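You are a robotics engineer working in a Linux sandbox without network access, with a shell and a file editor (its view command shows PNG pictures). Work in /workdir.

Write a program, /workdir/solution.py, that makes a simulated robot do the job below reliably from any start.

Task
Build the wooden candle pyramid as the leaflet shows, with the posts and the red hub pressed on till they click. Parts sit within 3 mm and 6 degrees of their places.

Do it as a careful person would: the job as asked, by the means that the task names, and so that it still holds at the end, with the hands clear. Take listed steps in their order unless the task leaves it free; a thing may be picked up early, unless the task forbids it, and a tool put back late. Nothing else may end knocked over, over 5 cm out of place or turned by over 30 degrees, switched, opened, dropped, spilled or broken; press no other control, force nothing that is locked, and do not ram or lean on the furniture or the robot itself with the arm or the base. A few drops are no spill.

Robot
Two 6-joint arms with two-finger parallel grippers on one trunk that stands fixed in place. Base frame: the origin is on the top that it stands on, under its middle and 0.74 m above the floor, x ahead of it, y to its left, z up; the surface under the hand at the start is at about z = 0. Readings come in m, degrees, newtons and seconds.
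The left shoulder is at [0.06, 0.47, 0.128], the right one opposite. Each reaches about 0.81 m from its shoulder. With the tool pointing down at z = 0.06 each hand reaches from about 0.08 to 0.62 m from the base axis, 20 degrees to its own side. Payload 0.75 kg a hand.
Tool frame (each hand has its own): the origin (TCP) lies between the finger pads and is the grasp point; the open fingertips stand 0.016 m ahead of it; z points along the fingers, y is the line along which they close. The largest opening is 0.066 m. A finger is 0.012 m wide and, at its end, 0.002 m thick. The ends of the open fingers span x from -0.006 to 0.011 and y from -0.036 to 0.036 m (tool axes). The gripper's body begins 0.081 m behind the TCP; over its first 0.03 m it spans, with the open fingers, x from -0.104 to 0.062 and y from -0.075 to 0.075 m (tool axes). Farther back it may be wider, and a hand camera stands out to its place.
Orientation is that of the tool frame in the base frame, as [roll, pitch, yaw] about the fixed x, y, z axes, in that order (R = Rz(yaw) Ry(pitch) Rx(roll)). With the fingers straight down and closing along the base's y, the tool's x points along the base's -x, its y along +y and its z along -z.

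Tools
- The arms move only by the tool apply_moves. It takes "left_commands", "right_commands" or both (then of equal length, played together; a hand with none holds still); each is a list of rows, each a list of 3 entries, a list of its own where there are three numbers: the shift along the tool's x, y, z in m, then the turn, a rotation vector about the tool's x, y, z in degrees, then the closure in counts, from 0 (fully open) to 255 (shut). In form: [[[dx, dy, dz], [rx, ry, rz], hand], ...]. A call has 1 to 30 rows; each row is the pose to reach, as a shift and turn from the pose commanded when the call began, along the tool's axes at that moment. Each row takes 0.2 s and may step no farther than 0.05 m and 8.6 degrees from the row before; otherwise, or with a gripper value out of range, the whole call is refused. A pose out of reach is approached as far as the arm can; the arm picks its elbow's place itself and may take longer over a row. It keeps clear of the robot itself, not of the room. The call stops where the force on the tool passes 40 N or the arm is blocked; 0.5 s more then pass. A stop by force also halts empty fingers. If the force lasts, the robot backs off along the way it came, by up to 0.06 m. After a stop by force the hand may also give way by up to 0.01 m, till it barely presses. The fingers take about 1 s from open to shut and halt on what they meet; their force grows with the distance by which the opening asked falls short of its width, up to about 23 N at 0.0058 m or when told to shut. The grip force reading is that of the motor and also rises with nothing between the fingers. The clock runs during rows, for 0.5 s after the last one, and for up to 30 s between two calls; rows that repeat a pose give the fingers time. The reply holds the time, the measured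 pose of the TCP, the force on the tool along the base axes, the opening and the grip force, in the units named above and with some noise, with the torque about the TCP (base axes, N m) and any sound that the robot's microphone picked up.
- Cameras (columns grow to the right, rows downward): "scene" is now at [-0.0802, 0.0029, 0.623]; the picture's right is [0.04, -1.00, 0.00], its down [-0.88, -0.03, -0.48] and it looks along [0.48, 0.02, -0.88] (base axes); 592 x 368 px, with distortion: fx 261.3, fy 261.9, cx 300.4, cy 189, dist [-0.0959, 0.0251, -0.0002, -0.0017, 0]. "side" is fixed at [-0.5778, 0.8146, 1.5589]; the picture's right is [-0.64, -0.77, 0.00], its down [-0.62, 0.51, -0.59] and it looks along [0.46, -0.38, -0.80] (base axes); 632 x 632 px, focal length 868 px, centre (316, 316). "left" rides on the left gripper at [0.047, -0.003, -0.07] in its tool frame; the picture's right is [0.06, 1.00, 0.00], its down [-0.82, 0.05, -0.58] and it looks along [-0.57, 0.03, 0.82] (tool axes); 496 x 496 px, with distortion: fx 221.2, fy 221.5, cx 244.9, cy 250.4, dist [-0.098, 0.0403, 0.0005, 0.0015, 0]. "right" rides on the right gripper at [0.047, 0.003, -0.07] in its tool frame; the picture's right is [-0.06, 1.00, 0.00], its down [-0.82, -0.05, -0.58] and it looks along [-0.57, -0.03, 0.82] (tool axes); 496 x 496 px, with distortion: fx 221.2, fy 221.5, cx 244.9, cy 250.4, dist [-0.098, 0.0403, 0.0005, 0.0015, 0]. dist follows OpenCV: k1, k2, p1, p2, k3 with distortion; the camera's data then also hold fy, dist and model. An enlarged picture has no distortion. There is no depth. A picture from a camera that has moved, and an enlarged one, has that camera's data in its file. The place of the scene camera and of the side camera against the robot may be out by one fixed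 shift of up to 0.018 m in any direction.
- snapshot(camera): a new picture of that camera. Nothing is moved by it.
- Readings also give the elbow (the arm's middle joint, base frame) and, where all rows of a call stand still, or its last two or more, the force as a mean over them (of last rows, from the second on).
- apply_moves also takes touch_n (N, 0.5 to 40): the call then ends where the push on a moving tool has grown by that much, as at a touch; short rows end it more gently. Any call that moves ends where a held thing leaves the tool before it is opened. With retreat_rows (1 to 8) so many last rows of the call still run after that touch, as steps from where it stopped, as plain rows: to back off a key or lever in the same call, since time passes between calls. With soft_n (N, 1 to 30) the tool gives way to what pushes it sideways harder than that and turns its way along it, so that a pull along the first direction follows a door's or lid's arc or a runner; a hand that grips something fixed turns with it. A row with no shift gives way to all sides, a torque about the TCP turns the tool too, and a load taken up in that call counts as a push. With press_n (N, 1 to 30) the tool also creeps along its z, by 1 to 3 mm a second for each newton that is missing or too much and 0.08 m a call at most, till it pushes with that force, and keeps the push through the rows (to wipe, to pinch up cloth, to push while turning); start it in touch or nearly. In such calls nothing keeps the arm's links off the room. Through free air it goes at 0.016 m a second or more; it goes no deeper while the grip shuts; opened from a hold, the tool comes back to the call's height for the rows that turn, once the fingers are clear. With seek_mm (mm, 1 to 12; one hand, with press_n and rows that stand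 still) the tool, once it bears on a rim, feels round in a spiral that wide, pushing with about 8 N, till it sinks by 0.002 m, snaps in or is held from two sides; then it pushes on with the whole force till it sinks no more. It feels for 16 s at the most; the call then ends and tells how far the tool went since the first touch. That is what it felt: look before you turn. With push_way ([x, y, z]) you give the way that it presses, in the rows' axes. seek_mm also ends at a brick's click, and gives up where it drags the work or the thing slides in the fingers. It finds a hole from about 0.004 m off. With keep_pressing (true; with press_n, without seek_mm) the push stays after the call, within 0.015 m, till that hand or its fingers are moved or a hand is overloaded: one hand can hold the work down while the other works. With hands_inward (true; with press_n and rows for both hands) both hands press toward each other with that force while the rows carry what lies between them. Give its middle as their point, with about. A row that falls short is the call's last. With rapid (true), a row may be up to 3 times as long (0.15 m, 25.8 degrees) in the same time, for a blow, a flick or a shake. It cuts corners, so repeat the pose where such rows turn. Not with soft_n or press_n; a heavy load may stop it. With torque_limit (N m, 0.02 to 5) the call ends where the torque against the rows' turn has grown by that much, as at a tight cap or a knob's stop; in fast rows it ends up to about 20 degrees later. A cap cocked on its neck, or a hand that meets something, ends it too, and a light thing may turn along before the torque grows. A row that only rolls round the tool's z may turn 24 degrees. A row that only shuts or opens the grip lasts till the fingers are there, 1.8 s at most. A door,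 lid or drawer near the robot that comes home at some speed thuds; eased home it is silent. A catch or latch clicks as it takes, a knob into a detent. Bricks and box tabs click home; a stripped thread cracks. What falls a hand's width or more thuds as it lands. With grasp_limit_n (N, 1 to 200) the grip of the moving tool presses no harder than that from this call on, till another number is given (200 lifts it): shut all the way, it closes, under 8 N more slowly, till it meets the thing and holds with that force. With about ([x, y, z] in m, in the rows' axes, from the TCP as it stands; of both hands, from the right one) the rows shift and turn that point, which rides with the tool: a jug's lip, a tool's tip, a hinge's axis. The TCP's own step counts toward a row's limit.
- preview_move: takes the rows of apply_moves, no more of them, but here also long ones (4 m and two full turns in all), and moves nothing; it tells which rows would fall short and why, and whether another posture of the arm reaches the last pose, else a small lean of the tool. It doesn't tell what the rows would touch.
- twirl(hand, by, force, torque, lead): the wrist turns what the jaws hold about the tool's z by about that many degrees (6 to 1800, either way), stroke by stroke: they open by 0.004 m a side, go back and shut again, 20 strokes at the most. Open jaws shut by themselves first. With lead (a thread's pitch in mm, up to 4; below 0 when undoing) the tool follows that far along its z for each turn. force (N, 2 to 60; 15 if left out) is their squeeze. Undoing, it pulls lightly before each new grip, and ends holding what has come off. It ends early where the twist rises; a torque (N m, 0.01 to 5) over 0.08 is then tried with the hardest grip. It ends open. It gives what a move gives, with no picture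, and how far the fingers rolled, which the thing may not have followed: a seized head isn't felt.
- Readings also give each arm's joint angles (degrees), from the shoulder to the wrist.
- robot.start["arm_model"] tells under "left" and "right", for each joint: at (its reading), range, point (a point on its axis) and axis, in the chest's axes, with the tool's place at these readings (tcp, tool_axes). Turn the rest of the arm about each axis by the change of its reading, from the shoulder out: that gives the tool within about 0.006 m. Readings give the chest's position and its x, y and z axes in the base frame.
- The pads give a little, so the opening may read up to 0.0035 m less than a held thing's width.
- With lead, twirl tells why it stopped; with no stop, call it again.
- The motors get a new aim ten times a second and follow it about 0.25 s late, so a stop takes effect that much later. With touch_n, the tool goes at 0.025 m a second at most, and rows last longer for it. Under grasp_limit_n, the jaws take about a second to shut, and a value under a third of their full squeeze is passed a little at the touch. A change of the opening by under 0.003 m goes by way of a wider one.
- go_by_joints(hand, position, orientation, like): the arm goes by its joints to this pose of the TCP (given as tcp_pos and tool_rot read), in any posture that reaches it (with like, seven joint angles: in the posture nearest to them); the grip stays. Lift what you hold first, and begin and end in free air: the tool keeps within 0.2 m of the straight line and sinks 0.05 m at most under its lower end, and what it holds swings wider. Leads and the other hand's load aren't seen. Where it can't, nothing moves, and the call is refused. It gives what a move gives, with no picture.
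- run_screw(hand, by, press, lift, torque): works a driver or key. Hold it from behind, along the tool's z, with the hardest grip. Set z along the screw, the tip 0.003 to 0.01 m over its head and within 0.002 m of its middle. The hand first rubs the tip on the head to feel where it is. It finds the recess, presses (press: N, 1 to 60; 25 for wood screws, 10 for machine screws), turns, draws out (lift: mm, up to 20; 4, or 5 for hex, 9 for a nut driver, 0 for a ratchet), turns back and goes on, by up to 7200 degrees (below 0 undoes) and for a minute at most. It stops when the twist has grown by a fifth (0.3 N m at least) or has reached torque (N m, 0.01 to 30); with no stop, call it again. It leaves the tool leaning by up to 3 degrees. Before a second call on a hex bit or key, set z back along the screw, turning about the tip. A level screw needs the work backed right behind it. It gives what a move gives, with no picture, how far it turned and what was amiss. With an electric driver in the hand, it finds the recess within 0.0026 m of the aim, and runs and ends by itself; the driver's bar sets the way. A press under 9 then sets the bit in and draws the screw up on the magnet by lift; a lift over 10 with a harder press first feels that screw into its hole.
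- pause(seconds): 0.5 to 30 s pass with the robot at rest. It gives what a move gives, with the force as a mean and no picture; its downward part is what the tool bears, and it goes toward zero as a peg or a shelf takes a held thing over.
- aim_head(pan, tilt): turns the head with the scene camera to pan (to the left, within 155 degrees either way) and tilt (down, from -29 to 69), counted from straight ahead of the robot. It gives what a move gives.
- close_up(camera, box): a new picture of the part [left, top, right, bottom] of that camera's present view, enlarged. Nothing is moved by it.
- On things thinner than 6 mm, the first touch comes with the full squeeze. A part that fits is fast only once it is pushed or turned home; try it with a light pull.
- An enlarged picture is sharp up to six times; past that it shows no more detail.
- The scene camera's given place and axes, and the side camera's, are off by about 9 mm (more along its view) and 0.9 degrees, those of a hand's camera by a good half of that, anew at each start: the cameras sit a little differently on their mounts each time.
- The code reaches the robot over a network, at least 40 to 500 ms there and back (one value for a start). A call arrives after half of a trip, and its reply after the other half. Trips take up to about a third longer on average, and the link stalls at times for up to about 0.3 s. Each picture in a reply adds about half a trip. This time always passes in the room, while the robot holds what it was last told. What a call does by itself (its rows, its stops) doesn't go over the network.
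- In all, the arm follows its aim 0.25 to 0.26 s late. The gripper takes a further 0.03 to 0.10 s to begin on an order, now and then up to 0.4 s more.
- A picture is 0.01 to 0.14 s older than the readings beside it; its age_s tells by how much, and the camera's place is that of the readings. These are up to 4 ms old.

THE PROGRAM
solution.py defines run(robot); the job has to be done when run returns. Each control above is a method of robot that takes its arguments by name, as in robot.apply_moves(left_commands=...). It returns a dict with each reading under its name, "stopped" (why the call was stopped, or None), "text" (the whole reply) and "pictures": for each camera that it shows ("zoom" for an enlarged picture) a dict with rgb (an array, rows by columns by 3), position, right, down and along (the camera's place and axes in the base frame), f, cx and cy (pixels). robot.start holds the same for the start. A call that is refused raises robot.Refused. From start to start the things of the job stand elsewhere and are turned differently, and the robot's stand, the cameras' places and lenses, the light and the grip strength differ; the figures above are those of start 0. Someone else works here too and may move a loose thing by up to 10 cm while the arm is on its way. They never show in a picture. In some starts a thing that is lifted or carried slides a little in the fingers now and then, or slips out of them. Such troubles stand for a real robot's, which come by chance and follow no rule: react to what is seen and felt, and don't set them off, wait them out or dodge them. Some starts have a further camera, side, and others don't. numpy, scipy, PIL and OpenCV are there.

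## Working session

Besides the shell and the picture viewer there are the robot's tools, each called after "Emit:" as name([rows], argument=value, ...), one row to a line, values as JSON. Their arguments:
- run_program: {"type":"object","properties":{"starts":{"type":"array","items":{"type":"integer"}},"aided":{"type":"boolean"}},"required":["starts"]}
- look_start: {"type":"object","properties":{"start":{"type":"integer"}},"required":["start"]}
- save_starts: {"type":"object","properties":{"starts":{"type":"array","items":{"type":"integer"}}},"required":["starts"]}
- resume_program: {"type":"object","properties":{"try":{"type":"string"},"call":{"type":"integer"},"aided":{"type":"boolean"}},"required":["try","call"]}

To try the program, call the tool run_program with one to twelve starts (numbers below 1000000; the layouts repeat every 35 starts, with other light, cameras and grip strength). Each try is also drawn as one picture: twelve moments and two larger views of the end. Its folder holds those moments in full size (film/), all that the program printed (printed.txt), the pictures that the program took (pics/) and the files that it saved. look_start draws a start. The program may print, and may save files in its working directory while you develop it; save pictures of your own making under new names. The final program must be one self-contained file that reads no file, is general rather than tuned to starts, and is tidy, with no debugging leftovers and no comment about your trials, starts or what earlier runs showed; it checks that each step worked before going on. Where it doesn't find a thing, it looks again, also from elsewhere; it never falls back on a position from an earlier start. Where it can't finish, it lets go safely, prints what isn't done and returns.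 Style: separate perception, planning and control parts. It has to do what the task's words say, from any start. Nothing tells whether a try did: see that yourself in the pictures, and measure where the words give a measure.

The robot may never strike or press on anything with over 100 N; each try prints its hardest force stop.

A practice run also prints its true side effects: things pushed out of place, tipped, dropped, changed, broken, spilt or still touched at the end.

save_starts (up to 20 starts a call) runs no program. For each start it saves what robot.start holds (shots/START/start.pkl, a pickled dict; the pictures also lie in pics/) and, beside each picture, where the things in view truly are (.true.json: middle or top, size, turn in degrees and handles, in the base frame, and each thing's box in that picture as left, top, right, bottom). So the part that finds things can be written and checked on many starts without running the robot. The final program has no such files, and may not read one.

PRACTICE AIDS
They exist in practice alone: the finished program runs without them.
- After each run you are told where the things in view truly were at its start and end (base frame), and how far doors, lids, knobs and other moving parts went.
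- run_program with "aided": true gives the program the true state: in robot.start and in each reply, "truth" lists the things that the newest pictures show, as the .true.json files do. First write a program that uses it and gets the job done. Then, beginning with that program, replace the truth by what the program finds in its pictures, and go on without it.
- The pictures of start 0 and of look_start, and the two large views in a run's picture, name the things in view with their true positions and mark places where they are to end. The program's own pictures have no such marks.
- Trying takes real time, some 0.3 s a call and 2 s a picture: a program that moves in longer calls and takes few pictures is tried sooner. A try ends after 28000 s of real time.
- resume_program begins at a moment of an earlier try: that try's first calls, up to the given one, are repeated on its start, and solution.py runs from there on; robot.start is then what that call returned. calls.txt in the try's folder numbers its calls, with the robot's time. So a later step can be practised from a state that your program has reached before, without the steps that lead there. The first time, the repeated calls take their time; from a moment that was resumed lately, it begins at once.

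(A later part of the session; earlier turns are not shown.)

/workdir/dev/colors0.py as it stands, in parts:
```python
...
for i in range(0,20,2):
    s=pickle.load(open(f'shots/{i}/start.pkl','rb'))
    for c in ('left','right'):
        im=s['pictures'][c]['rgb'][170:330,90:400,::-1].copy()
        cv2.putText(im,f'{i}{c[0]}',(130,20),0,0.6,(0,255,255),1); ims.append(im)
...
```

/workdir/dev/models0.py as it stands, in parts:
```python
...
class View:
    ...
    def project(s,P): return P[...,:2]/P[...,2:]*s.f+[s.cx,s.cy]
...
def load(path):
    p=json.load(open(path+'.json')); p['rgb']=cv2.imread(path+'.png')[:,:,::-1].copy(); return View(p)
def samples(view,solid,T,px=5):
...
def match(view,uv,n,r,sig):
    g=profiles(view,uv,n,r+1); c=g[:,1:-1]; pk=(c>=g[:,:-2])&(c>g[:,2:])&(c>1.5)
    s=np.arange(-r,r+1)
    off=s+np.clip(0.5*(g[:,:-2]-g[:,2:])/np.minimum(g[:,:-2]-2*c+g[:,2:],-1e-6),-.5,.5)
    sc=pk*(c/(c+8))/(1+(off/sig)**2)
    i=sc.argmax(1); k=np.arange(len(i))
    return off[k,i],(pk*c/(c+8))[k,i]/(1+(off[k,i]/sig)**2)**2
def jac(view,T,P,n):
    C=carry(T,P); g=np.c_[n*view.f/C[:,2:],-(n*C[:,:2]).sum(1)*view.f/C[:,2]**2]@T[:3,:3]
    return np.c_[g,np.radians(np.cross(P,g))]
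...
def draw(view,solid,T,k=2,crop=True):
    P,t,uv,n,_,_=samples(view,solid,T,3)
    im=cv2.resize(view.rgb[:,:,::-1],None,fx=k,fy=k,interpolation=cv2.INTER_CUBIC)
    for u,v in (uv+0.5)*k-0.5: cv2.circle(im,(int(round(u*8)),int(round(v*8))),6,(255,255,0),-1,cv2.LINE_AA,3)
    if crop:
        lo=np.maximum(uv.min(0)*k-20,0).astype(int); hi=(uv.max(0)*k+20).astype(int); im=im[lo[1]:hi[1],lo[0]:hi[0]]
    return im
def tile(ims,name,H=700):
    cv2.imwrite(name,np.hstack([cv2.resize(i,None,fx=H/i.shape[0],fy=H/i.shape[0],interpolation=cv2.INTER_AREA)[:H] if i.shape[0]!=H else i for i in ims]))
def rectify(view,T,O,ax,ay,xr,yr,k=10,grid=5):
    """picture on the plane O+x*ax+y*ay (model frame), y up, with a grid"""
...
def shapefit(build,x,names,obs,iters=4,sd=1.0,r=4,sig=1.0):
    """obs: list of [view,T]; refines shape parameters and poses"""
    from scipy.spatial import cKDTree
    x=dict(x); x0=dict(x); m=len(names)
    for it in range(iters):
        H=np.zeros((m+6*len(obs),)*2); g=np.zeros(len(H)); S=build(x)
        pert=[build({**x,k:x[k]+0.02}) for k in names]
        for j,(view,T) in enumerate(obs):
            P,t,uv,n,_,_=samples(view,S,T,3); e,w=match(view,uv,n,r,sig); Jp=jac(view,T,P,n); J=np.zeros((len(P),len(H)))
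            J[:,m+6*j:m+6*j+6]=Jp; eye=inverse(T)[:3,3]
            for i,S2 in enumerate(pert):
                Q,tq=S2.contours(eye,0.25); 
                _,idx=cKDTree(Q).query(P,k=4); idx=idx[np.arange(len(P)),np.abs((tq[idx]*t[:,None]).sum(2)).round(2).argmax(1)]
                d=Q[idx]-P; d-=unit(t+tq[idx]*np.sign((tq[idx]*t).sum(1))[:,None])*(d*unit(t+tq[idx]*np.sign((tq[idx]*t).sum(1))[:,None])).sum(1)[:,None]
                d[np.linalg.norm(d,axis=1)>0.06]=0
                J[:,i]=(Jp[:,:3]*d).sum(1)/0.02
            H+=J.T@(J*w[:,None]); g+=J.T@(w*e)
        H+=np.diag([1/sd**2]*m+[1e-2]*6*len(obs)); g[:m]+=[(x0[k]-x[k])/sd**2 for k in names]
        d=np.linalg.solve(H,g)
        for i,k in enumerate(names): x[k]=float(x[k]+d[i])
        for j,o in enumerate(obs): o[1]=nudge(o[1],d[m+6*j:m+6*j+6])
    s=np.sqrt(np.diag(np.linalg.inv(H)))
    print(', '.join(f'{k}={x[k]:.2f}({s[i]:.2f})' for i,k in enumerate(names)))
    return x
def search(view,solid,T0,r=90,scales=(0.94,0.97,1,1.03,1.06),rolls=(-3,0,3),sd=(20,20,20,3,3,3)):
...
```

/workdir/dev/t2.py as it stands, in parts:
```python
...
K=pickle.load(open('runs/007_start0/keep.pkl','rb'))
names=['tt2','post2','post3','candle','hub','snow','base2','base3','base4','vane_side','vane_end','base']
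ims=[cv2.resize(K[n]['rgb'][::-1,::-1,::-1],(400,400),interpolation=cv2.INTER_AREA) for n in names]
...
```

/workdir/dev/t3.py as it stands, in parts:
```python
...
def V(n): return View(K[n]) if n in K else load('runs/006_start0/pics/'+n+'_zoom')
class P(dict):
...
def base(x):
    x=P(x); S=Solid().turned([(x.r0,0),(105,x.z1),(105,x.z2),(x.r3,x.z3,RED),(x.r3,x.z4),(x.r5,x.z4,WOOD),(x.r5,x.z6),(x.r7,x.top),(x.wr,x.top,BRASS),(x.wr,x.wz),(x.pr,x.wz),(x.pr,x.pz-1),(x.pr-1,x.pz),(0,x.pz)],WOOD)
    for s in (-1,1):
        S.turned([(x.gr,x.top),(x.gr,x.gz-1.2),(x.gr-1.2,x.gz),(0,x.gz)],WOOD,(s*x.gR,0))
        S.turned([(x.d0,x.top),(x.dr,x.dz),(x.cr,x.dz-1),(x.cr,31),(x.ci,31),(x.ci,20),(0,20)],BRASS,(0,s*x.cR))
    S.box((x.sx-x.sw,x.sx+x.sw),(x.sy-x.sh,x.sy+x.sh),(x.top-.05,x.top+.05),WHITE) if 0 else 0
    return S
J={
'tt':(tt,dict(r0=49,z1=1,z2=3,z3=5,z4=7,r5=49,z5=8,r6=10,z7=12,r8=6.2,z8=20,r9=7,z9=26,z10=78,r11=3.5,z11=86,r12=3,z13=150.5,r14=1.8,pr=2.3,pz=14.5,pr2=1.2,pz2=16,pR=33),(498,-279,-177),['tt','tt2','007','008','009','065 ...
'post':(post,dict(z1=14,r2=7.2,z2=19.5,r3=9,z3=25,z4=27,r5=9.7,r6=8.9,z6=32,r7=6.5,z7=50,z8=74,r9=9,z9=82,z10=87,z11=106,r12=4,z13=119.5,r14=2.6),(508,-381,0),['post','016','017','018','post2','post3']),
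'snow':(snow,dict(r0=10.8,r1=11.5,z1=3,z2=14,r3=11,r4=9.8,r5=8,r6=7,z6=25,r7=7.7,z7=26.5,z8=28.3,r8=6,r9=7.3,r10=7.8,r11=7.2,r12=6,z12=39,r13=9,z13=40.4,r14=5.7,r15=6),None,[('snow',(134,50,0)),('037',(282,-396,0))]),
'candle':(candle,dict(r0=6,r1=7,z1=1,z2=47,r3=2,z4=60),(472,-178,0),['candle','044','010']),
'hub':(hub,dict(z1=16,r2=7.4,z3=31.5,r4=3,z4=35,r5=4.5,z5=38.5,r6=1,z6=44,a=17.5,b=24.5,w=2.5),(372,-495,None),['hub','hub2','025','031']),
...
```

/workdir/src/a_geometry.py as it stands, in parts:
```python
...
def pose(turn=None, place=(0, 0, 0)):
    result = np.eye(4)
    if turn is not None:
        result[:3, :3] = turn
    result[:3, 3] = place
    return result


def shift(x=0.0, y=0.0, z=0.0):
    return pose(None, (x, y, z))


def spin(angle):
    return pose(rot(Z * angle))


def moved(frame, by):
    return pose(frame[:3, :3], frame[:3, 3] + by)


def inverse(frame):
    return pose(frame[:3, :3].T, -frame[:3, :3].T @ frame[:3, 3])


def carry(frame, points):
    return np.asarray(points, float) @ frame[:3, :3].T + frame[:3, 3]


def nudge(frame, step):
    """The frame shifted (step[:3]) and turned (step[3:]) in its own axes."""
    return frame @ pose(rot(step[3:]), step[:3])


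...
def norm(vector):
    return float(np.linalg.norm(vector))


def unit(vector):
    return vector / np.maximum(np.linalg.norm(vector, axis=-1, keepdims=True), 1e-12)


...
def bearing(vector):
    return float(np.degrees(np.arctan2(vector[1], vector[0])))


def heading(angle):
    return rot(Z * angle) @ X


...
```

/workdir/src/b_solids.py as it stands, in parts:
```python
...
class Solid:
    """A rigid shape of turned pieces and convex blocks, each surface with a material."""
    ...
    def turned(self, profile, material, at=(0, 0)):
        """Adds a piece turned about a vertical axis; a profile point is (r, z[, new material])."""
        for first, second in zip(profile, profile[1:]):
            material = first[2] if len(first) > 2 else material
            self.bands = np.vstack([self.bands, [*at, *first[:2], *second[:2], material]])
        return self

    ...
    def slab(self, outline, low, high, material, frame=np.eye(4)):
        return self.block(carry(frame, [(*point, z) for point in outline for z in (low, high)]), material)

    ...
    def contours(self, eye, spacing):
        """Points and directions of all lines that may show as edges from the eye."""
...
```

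View /workdir/pics/a.png

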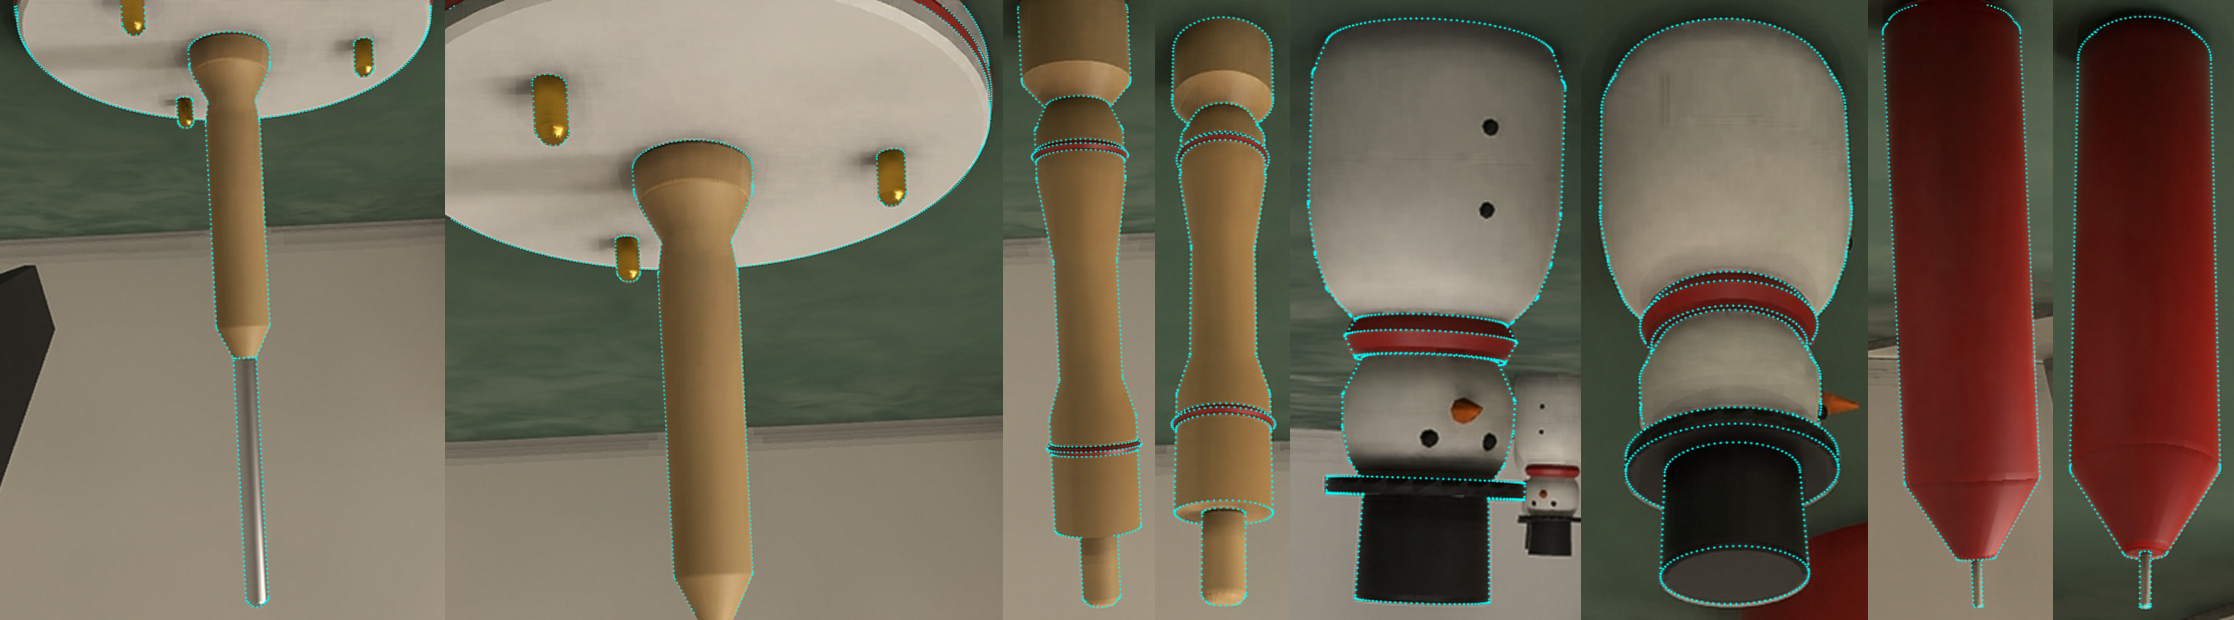

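```bash
cd /workdir; export OMP_NUM_THREADS=1; time python3 dev/t3.py hub base 2>&1 | grep -v '^$' | cut -c1-900
```

```text
hub 0.63; hub2 0.69; 025 0.64; 031 0.66; z1=16.00(0.03), r2=7.39(0.01), z3=31.75(0.07), r4=3.05(0.05), z4=35.05(0.06), r5=4.53(0.04), z5=38.85(0.09), r6=1.12(0.07), z6=43.95(0.07), a=17.57(0.02), b=24.46(0.02), w=2.44(0.01)
z1=16.00(0.03), r2=7.40(0.01), z3=31.71(0.08), r4=3.04(0.06), z4=35.03(0.06), r5=4.54(0.04), z5=38.94(0.11), r6=1.08(0.08), z6=43.95(0.07), a=17.56(0.02), b=24.46(0.02), w=2.45(0.01)
059 0.37; 050 0.35; 051 0; 052 0; 053 0; base 0.26; base2 0; base3 0; base4 0; r0=102.89(0.08), z1=3.17(0.07), z2=8.21(0.16), r3=102.61(0.02), z3=12.73(0.03), z4=13.74(0.03), r5=101.04(0.03), z6=16.22(0.07), r7=98.95(0.08), top=18.26(0.03), wr=12.92(0.03), wz=21.00(0.04), pr=3.00(0.03), pz=30.58(0.06), gr=3.51(0.04), gz=30.61(0.05), gR=72.93(0.07), d0=13.67(0.09), dr=16.43(0.03), dz=19.98(0.02), cr=8.46(0.02), ci=7.77(0.03), cR=81.20(0.04)
r0=102.82(0.14), z1=3.24(0.08), z2=7.80(0.26), r3=102.48(0.03), z3=12.79(0.04), z4=13.78(0.04), r5=101.01(0.03), z6=15.97(0.11), r7=99.42(0.07), top=18.23(0.04), wr=13.14(0.04), wz=20.88(0.05), pr=2.97(0.03), pz=30.66(0.09), gr=3.36(0.05), gz=30.55(0.06), gR=72.95(0.10), d0=13.70(0.12), dr=16.56(0.04), dz=20.04(0.03), cr=8.45(0.03), ci=7.86(0.04), cR=81.44(0.05)
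real	1m46.396s
user	1m38.631s
sys	0m9.722s
```

View /workdir/pics/a.png

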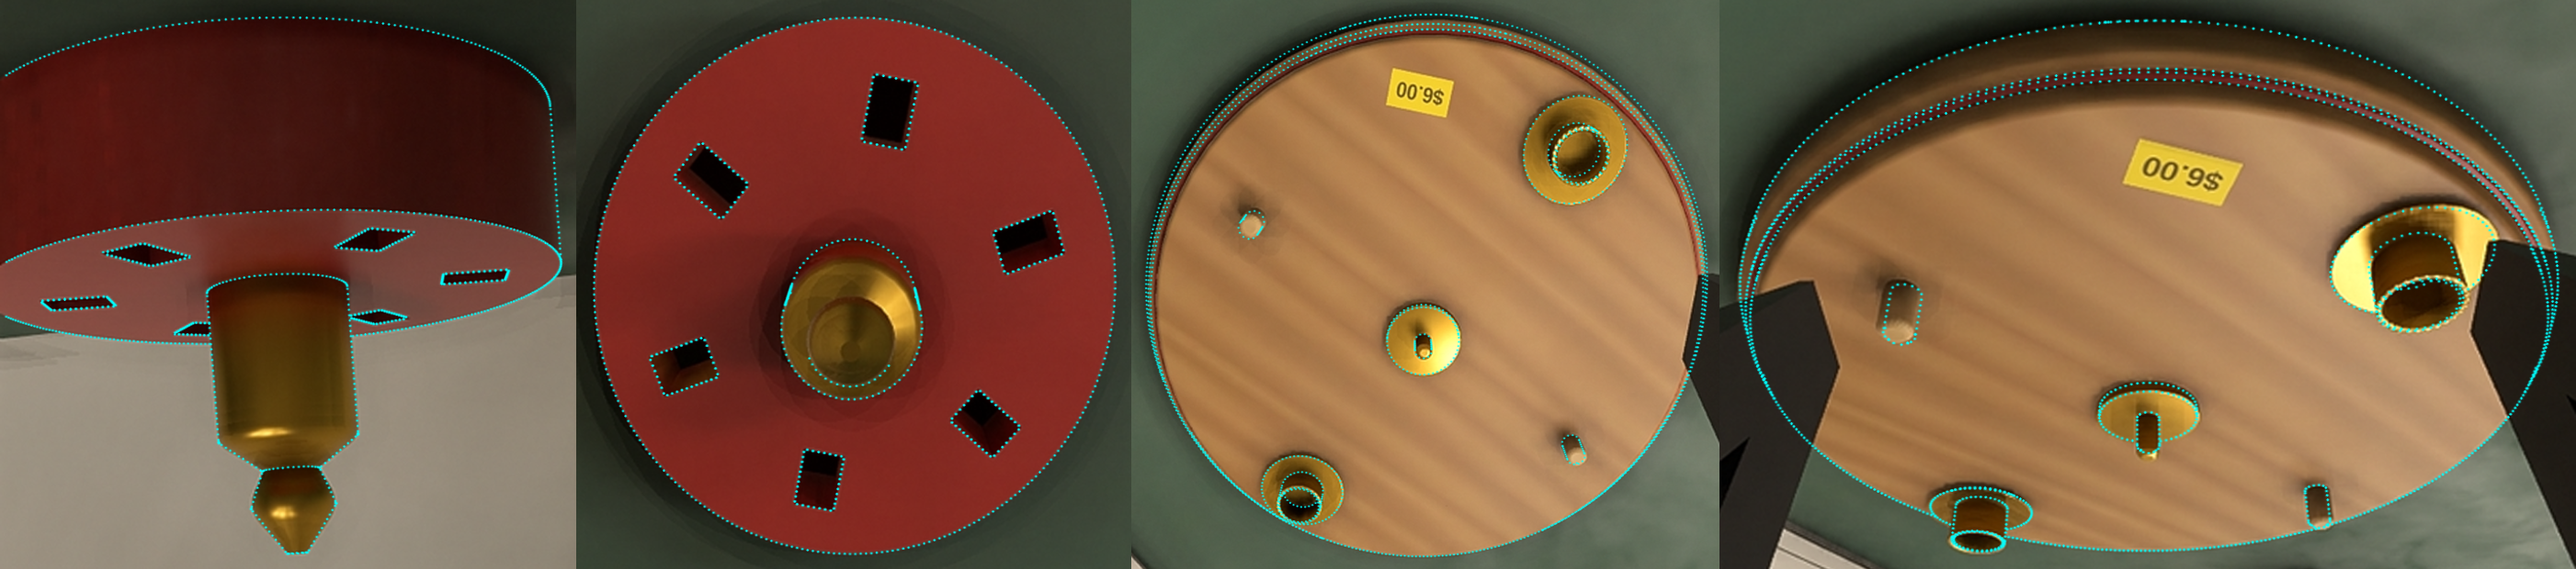

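```bash
cd /workdir; export OMP_NUM_THREADS=1; cat > dev/t4.py <<'EOF'
src=open('/workdir/dev/t3.py').read(); exec(src[:src.index('ims=[]')])
x,obs=pickle.load(open('dev/fit_base.pkl','rb'))
ims=[draw(v,base(x),T,crop=False,k=1.5) for v,T in (obs[7],obs[3])]
def bar(x):
    x=P(x); S=Solid().box((-90,90),(-11,11),(0,12),RED)
    for a,r in ((-x.d,x.r),(0,x.r0),(x.d,x.r)): S.turned([(r,12.02),(0,12.02)],HOLE,(a,0))
    return S
xb=dict(d=74,r=4.5,r0=4); ob=[]
for n in ('112','113'):
    v=V(n); T,q=(ob[0][1],0) if ob else search(v,bar(xb),inverse(v.T)@shift(255,410)@spin(-165)); ob.append([v,T])
xb=shapefit(bar,xb,list(xb),ob,r=8,sig=3); xb=shapefit(bar,xb,list(xb),ob)
ims.append(draw(ob[0][0],bar(xb),ob[0][1],crop=False,k=1.5))
tile(ims,'pics/a.png',620)
EOF
python3 dev/t4.py
```

```text
d=73.16(0.18), r=4.25(0.08), r0=3.64(0.03)
d=73.33(0.21), r=4.31(0.08), r0=3.65(0.03)
```

View /workdir/pics/a.png

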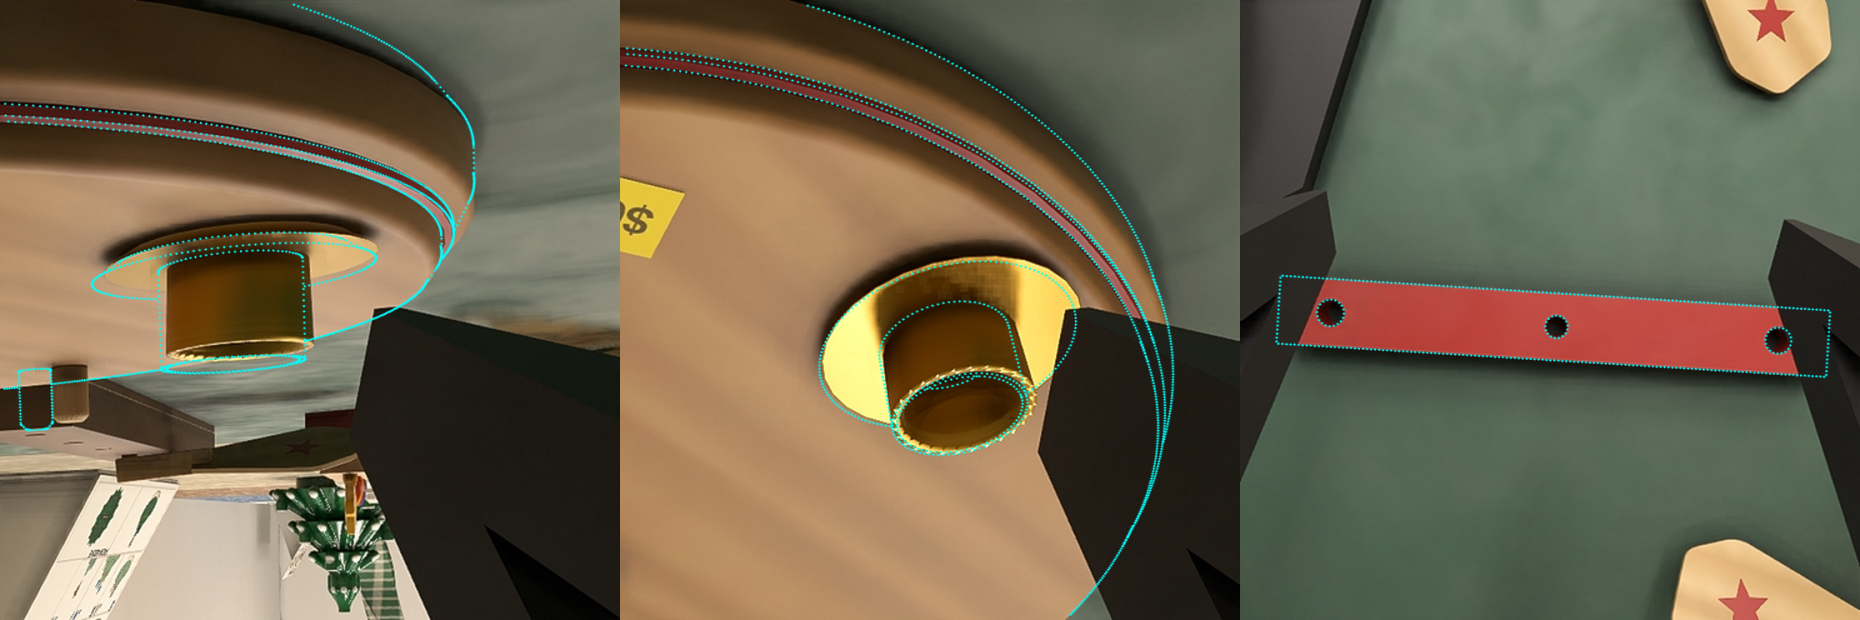

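```bash
cd /workdir; export OMP_NUM_THREADS=1; cat > dev/t4.py <<'EOF'
src=open('/workdir/dev/t3.py').read(); exec(src[:src.index('ims=[]')])
x,obs=pickle.load(open('dev/fit_base.pkl','rb'))
def base(x,rim=True):
    x=P(x); S=Solid()
    S.turned(([(x.r0,x.z0),(105,x.z1),(105,x.z2),(x.r3,x.z3,RED),(x.r4,(x.z3+x.z4)/2),(x.r5,x.z4,WOOD),(x.r6,x.z6),(x.r7,18)] if rim else [(900,18)])+[(x.wr,18,BRASS),(x.wr,x.wz),(x.pr,x.wz),(x.pr,x.pz-1),(x.pr-1,x.pz),(0,x.pz)],WOOD)
    for s in (-1,1):
        S.turned([(x.gr,18),(x.gr,x.gz-1.2),(x.gr-1.2,x.gz),(0,x.gz)],WOOD,(s*x.gR,0))
        S.turned([(x.d0,18),(x.dr,x.dz),(x.cr,x.d1),(x.cr,x.cz),(x.ci,x.cz),(x.ci,20),(0,20)],BRASS,(0,s*x.cR))
    return S
x=dict(r0=104,z0=2,z1=3,z2=10,r3=102.5,z3=12.5,r4=102.3,z4=14.5,r5=101,r6=101,z6=16,r7=99,wr=13,wz=20.7,pr=2.8,pz=31,gr=4,gz=30,gR=73.5,d0=13,dr=16.5,dz=20,d1=19,cr=8.7,ci=7.6,cz=29.5,cR=81.5)
def multi(S,group):
    best=None
    for dy in (-4,-2,0,2,4):
      for dz in (-3,0,3):
        T=group[0][1]@spin(dy)@shift(0,0,dz)
        for r,sig in ((25,12),(14,8),(10,5),(8,3),(5,2),(4,1.2)):
          for _ in range(2):
            H=np.eye(6)*1e-2; g=np.zeros(6); q=[]
            for v,_ in group:
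                Pp,t,uv,n,_,_=samples(v,S,T); e,w=match(v,uv,n,r,sig); Jm=jac(v,T,Pp,n); H+=Jm.T@(Jm*w[:,None]); g+=Jm.T@(w*e); q+=list(w)
            T=nudge(T,np.linalg.solve(H,g))
        if best is None or np.mean(q)>best[1]: best=(T,np.mean(q))
    for o in group: o[1]=best[0]
    print(best[1])
import types
_c=Solid.contours
def feat(x):
    S=base(x,False); S2=Solid(); S2.bands=S.bands[1:]; S.contours=S2.contours; return S
G=[obs[:1],obs[1:5],obs[5:]]
for g in G: multi(feat(x),g)
def shapefit2(build,x,names,G,iters,r,sig):
    from scipy.spatial import cKDTree
    x=dict(x); x0=dict(x); m=len(names)
    for it in range(iters):
        H=np.zeros((m+6*len(G),)*2); g=np.zeros(len(H)); S=build(x); pert=[build({**x,k:x[k]+0.02}) for k in names]
        for j,grp in enumerate(G):
          eye=inverse(grp[0][1])[:3,3]; QQ=[S2.contours(eye,0.3) for S2 in pert]; tr=[cKDTree(Q) for Q,_ in QQ]
          for view,T in grp:
            Pp,t,uv,n,_,_=samples(view,S,T,3); e,w=match(view,uv,n,r,sig); Jp=jac(view,T,Pp,n); J=np.zeros((len(Pp),len(H))); J[:,m+6*j:m+6*j+6]=Jp
            for i,(Q,tq) in enumerate(QQ):
                _,idx=tr[i].query(Pp,k=4); idx=idx[np.arange(len(Pp)),np.abs((tq[idx]*t[:,None]).sum(2)).round(2).argmax(1)]
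                tm=unit(t+tq[idx]*np.sign((tq[idx]*t).sum(1))[:,None]); d=Q[idx]-Pp; d-=tm*(d*tm).sum(1)[:,None]; d[np.linalg.norm(d,axis=1)>0.06]=0
                J[:,i]=(Jp[:,:3]*d).sum(1)/0.02
            H+=J.T@(J*w[:,None]); g+=J.T@(w*e)
        H+=np.diag([1.]*m+[1e-2]*6*len(G)); g[:m]+=[x0[k]-x[k] for k in names]; d=np.linalg.solve(H,g)
        for i,k in enumerate(names): x[k]=float(x[k]+d[i])
        for j,grp in enumerate(G):
            for o in grp: o[1]=nudge(o[1],d[m+6*j:m+6*j+6])
    s=np.sqrt(np.diag(np.linalg.inv(H))); print(', '.join(f'{k}={x[k]:.2f}({s[i]:.2f})' for i,k in enumerate(names))); return x
if __name__=='__main__':
  f=['wr','wz','pr','pz','gr','gz','d0','dr','dz','d1','cr','ci','cz','cR']
  x=shapefit2(feat,x,f,G,4,6,2.5); x=shapefit2(feat,x,f,G,4,4,1)
  x=shapefit2(base,x,list(x),G,4,8,2.5); x=shapefit2(base,x,list(x),G,5,4,1)
  pickle.dump((x,obs),open('dev/fit_base2.pkl','wb'))
  tile([draw(v,base(x),T,crop=False,k=1.5) for v,T in (obs[7],obs[3],obs[6])],'pics/a.png',620)
EOF
python3 dev/t4.py
```

```text
0.44782025660155805
0.2844255481445521
0.19016935638225313
wr=13.64(0.02), wz=20.96(0.02), pr=2.91(0.03), pz=30.84(0.06), gr=3.83(0.02), gz=30.50(0.04), d0=13.07(0.08), dr=16.66(0.02), dz=20.09(0.02), d1=19.26(0.04), cr=8.70(0.02), ci=7.89(0.03), cz=30.14(0.02), cR=81.24(0.08)
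wr=13.66(0.02), wz=20.97(0.03), pr=2.92(0.03), pz=30.83(0.07), gr=3.87(0.02), gz=30.54(0.05), d0=13.28(0.10), dr=16.70(0.02), dz=20.07(0.03), d1=19.37(0.05), cr=8.75(0.02), ci=7.96(0.03), cz=30.19(0.03), cR=81.34(0.09)
r0=104.39(0.16), z0=1.29(0.12), z1=2.47(0.07), z2=10.14(0.07), r3=101.96(0.03), z3=11.13(0.04), r4=102.41(0.03), z4=14.29(0.04), r5=101.52(0.06), r6=102.12(0.03), z6=15.18(0.03), r7=99.76(0.06), wr=13.82(0.02), wz=20.94(0.02), pr=2.96(0.03), pz=30.92(0.06), gr=3.90(0.02), gz=30.52(0.04), gR=74.12(0.03), d0=13.40(0.07), dr=16.82(0.02), dz=20.06(0.02), d1=19.42(0.04), cr=8.79(0.02), ci=8.13(0.02), cz=30.41(0.02), cR=82.09(0.02)
r0=104.25(0.11), z0=1.17(0.12), z1=2.70(0.09), z2=10.50(0.07), r3=101.68(0.05), z3=10.93(0.05), r4=102.37(0.03), z4=14.30(0.04), r5=101.47(0.06), r6=102.07(0.03), z6=15.17(0.04), r7=99.85(0.07), wr=13.80(0.02), wz=20.98(0.03), pr=2.95(0.03), pz=30.96(0.08), gr=3.93(0.02), gz=30.62(0.05), gR=74.16(0.04), d0=13.54(0.09), dr=16.86(0.02), dz=20.06(0.02), d1=19.46(0.05), cr=8.82(0.02), ci=8.10(0.03), cz=30.43(0.03), cR=82.14(0.03)
```

View /workdir/pics/a.png

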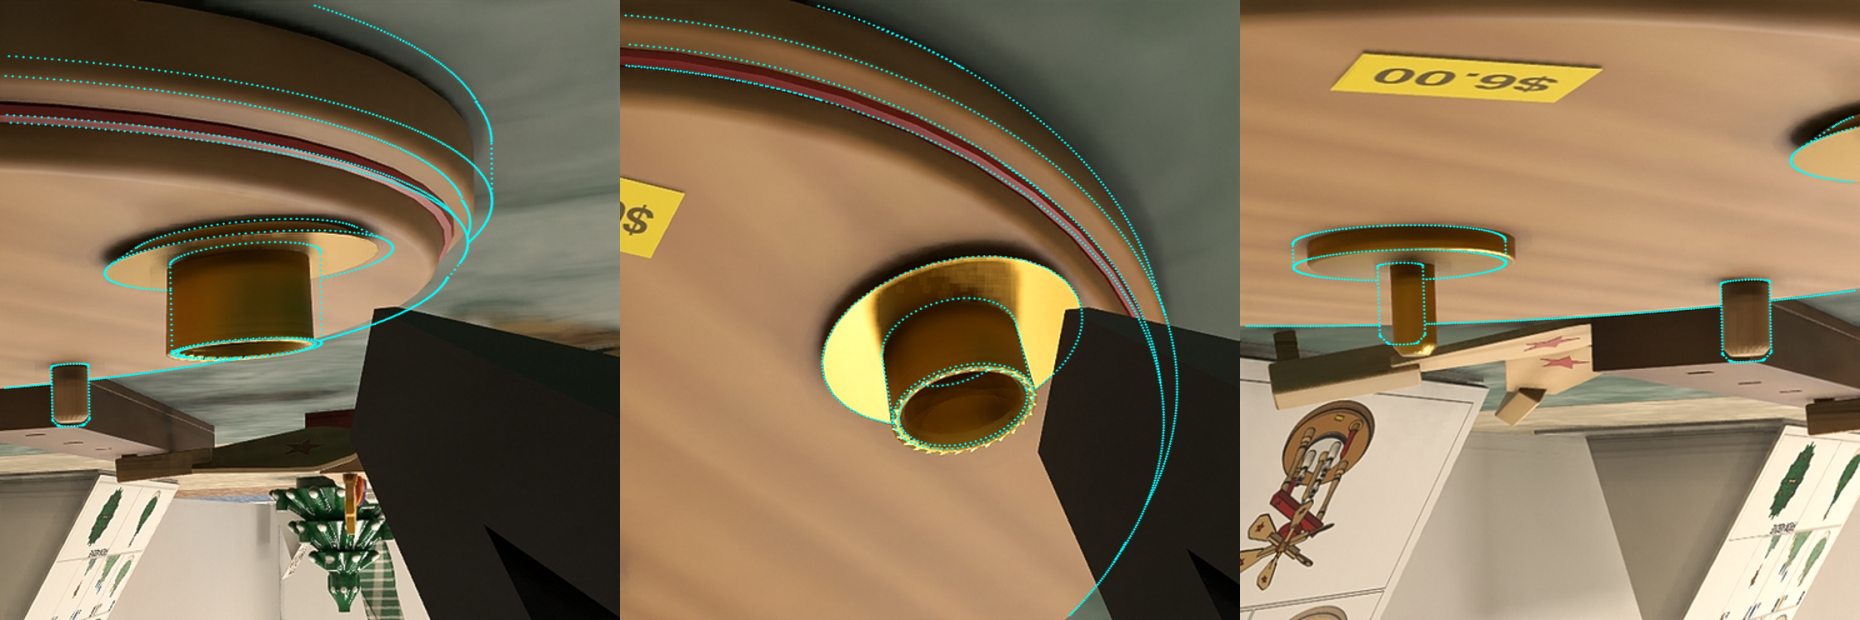

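```bash
cd /workdir; export OMP_NUM_THREADS=1; cat > dev/t5.py <<'EOF'
__name__='x'
src=open('/workdir/dev/t4.py').read(); exec(src.replace('for g in G: multi(feat(x),g)',''))
from scipy.optimize import least_squares
x,obs=pickle.load(open('dev/fit_base2.pkl','rb')); G=[obs[:1],obs[1:5],obs[5:]]
T=obs[5][1]
pts=[(7,(0,-82,30.4),(241/1.25,349/1.25)),(7,(-74,0,30.5),(70/1.25,424/1.25)),(6,(0,0,31),(174/1.25,355/1.25)),(6,(0,0,21),(171/1.25,250/1.25)),(8,(0,82,30.4),(275,337)),(8,(74,0,18),(89,174))]
r=least_squares(lambda d:np.concatenate([obs[i][0].project(carry(nudge(T,d),p))-q for i,p,q in pts]),np.zeros(6)); print(r.x.round(1),r.fun.round(1))
for o in G[2]: o[1]=nudge(T,r.x)
f=['wr','wz','pr','pz','gr','gz','d0','dr','dz','d1','cr','ci','cz','cR']
x=shapefit2(feat,x,f,G,4,8,2.5); x=shapefit2(feat,x,f,G,4,4,1)
pickle.dump((x,obs),open('dev/fit_base3.pkl','wb'))
v,T=obs[7]; eye=inverse(T)[:3,3]; a=bearing(eye)-np.degrees(np.arccos(103/np.hypot(*eye[:2])))
tile([draw(v,base(x),T,crop=False,k=1.5) for v,T in (obs[7],obs[6])]+[rectify(v,T,[0,0,0],heading(a),Z,(90,110),(-2,22),k=25,grid=2)],'pics/a.png',620)
EOF
python3 dev/t5.py
```

```text
[-5.1  3.6 -0.5  0.4 -0.1 -0.3] [ 0.4 -1.8  0.2 -0.5  0.4 -9.8  0.5 14.3 -0.5 -2.7 -0.8 -0.2]
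wr=13.81(0.02), wz=21.01(0.02), pr=2.95(0.02), pz=31.51(0.06), gr=3.93(0.02), gz=30.54(0.05), d0=13.18(0.08), dr=16.83(0.02), dz=20.11(0.02), d1=20.21(0.03), cr=8.86(0.01), ci=8.08(0.02), cz=31.04(0.02), cR=82.20(0.06)
wr=13.83(0.02), wz=20.99(0.03), pr=2.95(0.02), pz=31.61(0.08), gr=3.95(0.02), gz=30.33(0.05), d0=13.33(0.09), dr=16.85(0.02), dz=20.10(0.02), d1=20.22(0.04), cr=8.90(0.02), ci=8.07(0.03), cz=31.08(0.03), cR=82.19(0.07)Traceback (most recent call last):
  File "/workdir/dev/t5.py", line 11, in <module>
    pickle.dump((x,obs),open('dev/fit_base3.pkl','wb'))
    ~~~~~~~~~~~^^^^^^^^^^^^^^^^^^^^^^^^^^^^^^^^^^^^^^^^
_pickle.PicklingError: Can't pickle <class 'x.View'>: import of module 'x' failed
```

View /workdir/pics/a.png

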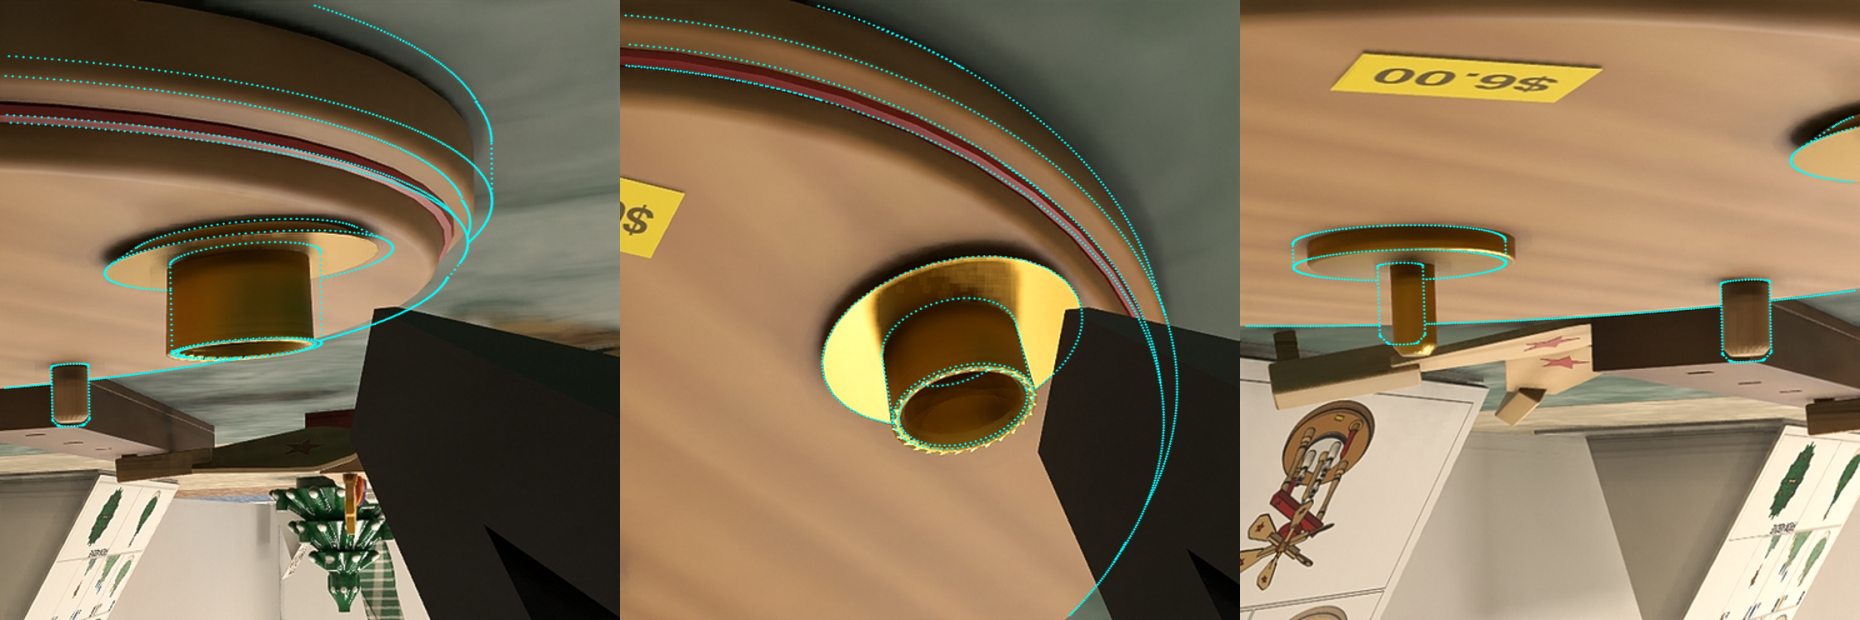

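```bash
cd /workdir; export OMP_NUM_THREADS=1; cat > dev/t5.py <<'EOF'
src=open('/workdir/dev/t4.py').read(); src=src[:src.index("if __name__")]; exec(src.replace('for g in G: multi(feat(x),g)',''))
from scipy.optimize import least_squares
x,obs=pickle.load(open('dev/fit_base2.pkl','rb')); G=[obs[:1],obs[1:5],obs[5:]]
x.update(gR=75,cR=83,wr=14,wz=21,pr=3,pz=33,gr=4,gz=30,dr=17,dz=20,d1=20.1,cr=9,ci=8.1,cz=31,d0=13)
for o in obs: o[1]=moved(o[1],o[1][:3,3]*0.012)
T=obs[5][1]
pts=[(7,(0,-83,31),(241/1.25,349/1.25)),(7,(-75,0,30),(70/1.25,424/1.25)),(6,(0,0,33),(174/1.25,355/1.25)),(8,(0,83,31),(275,337)),(8,(75,0,18),(89,174))]
r=least_squares(lambda d:np.concatenate([obs[i][0].project(carry(nudge(T,d),p))-q for i,p,q in pts]),np.zeros(6)); print(r.x.round(1),r.fun.round(1))
for o in G[2]: o[1]=nudge(T,r.x)
f=['wr','wz','pr','pz','gr','gz','d0','dr','dz','d1','cr','ci','cz','cR']
x=shapefit2(feat,x,f,G,4,8,2.5); x=shapefit2(feat,x,f,G,4,4,1)
pickle.dump((x,obs),open('dev/fit_base3.pkl','wb'))
v,T=obs[7]; eye=inverse(T)[:3,3]; a=bearing(eye)-np.degrees(np.arccos(103/np.hypot(*eye[:2])))
tile([draw(v,base(x),T,crop=False,k=1.5) for v,T in (obs[7],obs[6])]+[rectify(v,T,[0,0,0],heading(a),Z,(90,110),(-2,22),k=25,grid=2)],'pics/a.png',620)
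EOF
python3 dev/t5.py
```

```text
[-5.6  4.1 -0.3  0.5  0.1 -0.3] [-0.4  0.4 -0.2 -1.8  0.8  1.4 -0.1  0.6 -0.1 -0.9]
wr=13.99(0.02), wz=21.04(0.02), pr=2.97(0.02), pz=33.07(0.05), gr=3.99(0.02), gz=30.42(0.04), d0=12.42(0.12), dr=17.03(0.02), dz=20.14(0.02), d1=20.29(0.03), cr=9.01(0.01), ci=8.16(0.02), cz=31.31(0.02), cR=83.24(0.06)
wr=13.98(0.02), wz=21.06(0.03), pr=2.97(0.02), pz=33.09(0.05), gr=4.00(0.02), gz=30.40(0.05), d0=12.96(0.13), dr=17.05(0.02), dz=20.17(0.02), d1=20.30(0.04), cr=9.03(0.02), ci=8.20(0.03), cz=31.35(0.03), cR=83.21(0.07)
```

View /workdir/pics/a.png

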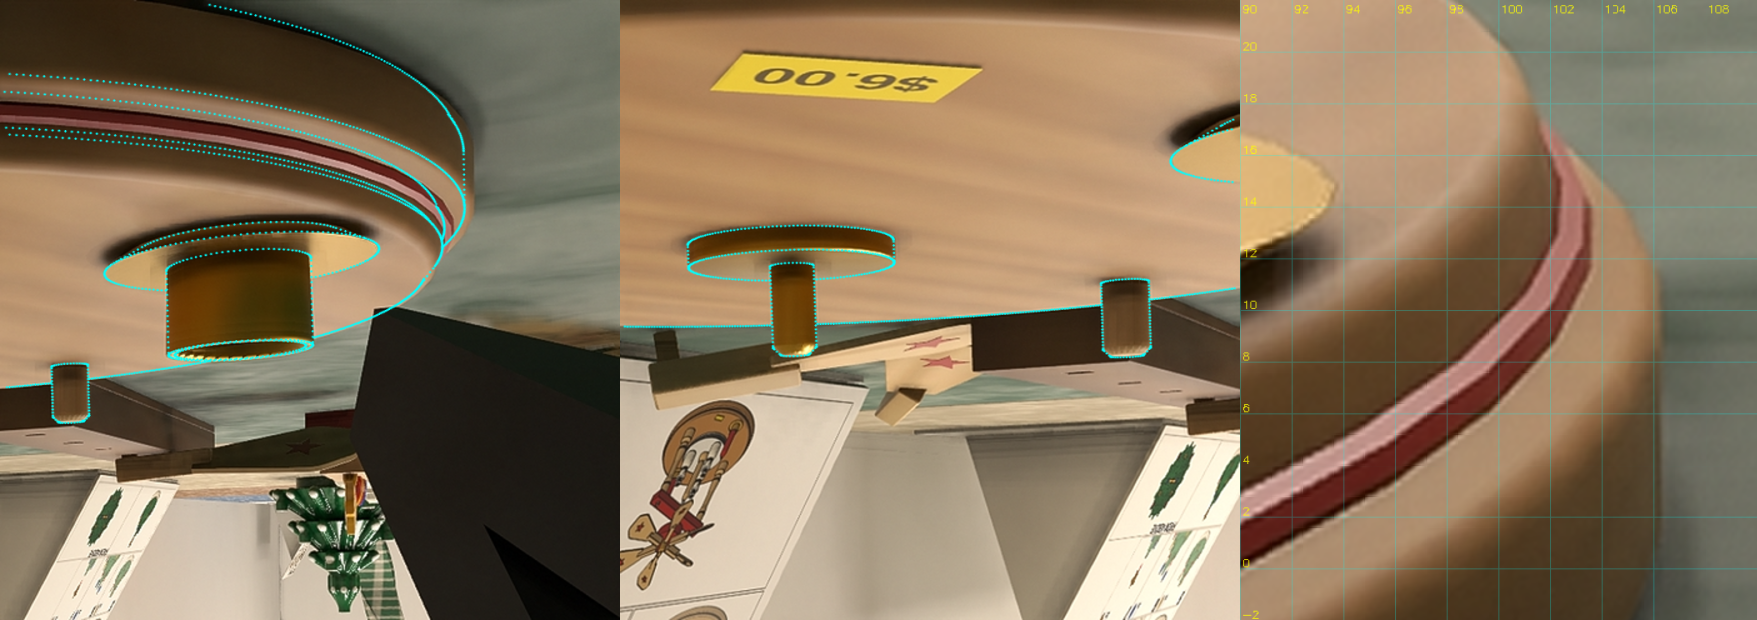

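```bash
cd /workdir; export OMP_NUM_THREADS=1; cat > dev/t6.py <<'EOF'
src=open('/workdir/dev/t4.py').read(); src=src[:src.index("if __name__")]; exec(src.replace('for g in G: multi(feat(x),g)',''))
def bar(x):
    x=P(x); S=Solid().box((-90,90),(-x.w,x.w),(0,x.h),RED)
    for a,r in ((-x.d,x.r),(0,x.r0),(x.d,x.r)): S.turned([(r,x.h+.02),(0,x.h+.02)],HOLE,(a,0))
    return S
xb=dict(d=74,r=4.4,r0=3.7,w=11,h=12); ob=[]
for i in (1,2,4,5,6,9,10,11,12,13,14,15,17,18):
    s=pickle.load(open(f'shots/{i}/start.pkl','rb'))
    for c in ('left','scene'):
      for t in json.load(open(f'shots/{i}/pics/000_{c}.true.json'))['things']:
        b=t['box']
        if t['name']=='red crossbar' and min(b)>5 and b[2]<490 and b[3]<(220 if c=='left' else 360):
            v=View(s['pictures'][c]); T,q=search(v,bar(xb),inverse(v.T)@shift(*np.array(t['centre'][:2])*1000)@spin(t['yaw']),r=30,scales=(1,),rolls=(0,))
            if q>0.4: ob.append([v,T]); print(i,c,round(q,2),end='; ')
xb=shapefit(bar,xb,list(xb),ob,r=3,sig=0.7,iters=6)
def vane(x):
    x=P(x); S=Solid().box((x.s0,x.s1),(-x.sw,x.sw),(0,x.sh),WOOD).box((-x.pl,x.pl),(-x.pw,x.pw),(-x.pz,0),WOOD)
    F=shift(0,x.by,x.bz)@pose(rot(X*x.tw))
    half=[(x.b0,x.w0),(x.b1,x.w1),(x.b2,x.w2),(x.b3,x.w3),(x.b4,x.w4)]
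    S.slab(half+[(a,-b) for a,b in half],-x.th,x.th,WOOD,F)
    c=np.array([x.st,0])
    for a in range(0,360,72):
        S.slab([c,c+heading(a-36)[:2]*x.si,c+heading(a)[:2]*x.so,c+heading(a+36)[:2]*x.si],x.th,x.th+.05,RED,F)
    return S
xv=dict(s0=-5,s1=37,sw=4,sh=8,pl=3,pw=2,pz=11,by=0,bz=4,tw=32,b0=30,w0=9,b1=80,w1=20.5,b2=84,w2=20,b3=95,w3=13,b4=97,w4=9,th=1.5,st=77,si=3.5,so=8.5)
ims=[]; ob=[]
for tw in (32,-32):
  xv['tw']=tw; o=[]
  for n,c,y,roll in (('086',(369,343,20),180,0),('073',(369,343,20),180,0),('079',(369,343,20),180,0),('vane_side',(369,343,20),180,0),('vane_end',(369,343,20),180,0),('094',(266,196,6),114,1),('100',(266,196,6),114,1),('106',(266,196,6),114,1)):
    v=V(n); T0=inverse(v.T)@shift(*c)@spin(y)@pose(rot(Y*4)@rot(X*-tw*roll))@shift(-46,0,-3)
    T,q=search(v,vane(xv),T0,scales=(0.96,1,1.04),rolls=(-3,3)); o.append([v,T]); print(tw,n,round(q,2),end='; ')
  ob.append(o)
pickle.dump(ob,open('dev/vane_obs.pkl','wb'))
EOF
python3 dev/t6.py
```

```text
Traceback (most recent call last):
  File "/workdir/dev/t6.py", line 11, in <module>
    b=t['box']
      ~^^^^^^^
KeyError: 'box'
```

```bash
cd /workdir; export OMP_NUM_THREADS=1; sed -i "s/b=t\['box'\]/b=t.get('box',[0]*4)/" dev/t6.py; python3 dev/t6.py
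```

```text
1 scene 0.68; 2 scene 0.59; 4 scene 0.58; 5 scene 0.52; 6 left 0.68; 6 scene 0.52; 9 scene 0.65; 10 scene 0.71; 11 scene 0.59; 12 scene 0.61; 13 scene 0.62; 14 scene 0.59; 15 scene 0.63; 17 scene 0.57; 18 scene 0.51; d=74.04(0.28), r=3.60(0.16), r0=3.18(0.23), w=11.33(0.09), h=10.42(0.77)
32 086 0.42; 32 073 0.29; 32 079 0.35; 32 vane_side 0.27; 32 vane_end 0.32; 32 094 0.43; 32 100 0.39; 32 106 0.28; -32 086 0.28; -32 073 0.12; -32 079 0.11; -32 vane_side 0.21; -32 vane_end 0.1; -32 094 0.31; -32 100 0.33; -32 106 0.37; 
```

```bash
cd /workdir; export OMP_NUM_THREADS=1; cat > dev/t7.py <<'EOF'
src=open('/workdir/dev/t6.py').read()
exec(src[:src.index('def bar')]); exec(src[src.index('def vane'):src.index('ims=[]; ob=[]')])
ob=pickle.load(open('dev/vane_obs.pkl','rb'))[0]
names=[k for k in xv if k not in('b4',)]
xv=shapefit(vane,xv,names,ob,r=14,sig=6,iters=5,sd=0.7);xv=shapefit(vane,xv,names,ob,r=8,sig=3,iters=5); xv=shapefit(vane,xv,names,ob,iters=5)
pickle.dump((xv,ob),open('dev/fit_vane.pkl','wb'))
ims=[cv2.resize(draw(v,vane(xv),T,crop=False),(420,420),interpolation=cv2.INTER_AREA) for v,T in ob]
cv2.imwrite('pics/a.png',np.vstack([np.hstack(ims[:4]),np.hstack(ims[4:])]))
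EOF
python3 dev/t7.py | tail -1
```

```text
Traceback (most recent call last):
  File "/workdir/dev/t7.py", line 2, in <module>
    exec(src[:src.index('def bar')]); exec(src[src.index('def vane'):src.index('ims=[]; ob=[]')])
                                               ~~~~~~~~~^^^^^^^^^^^^
ValueError: substring not found
```

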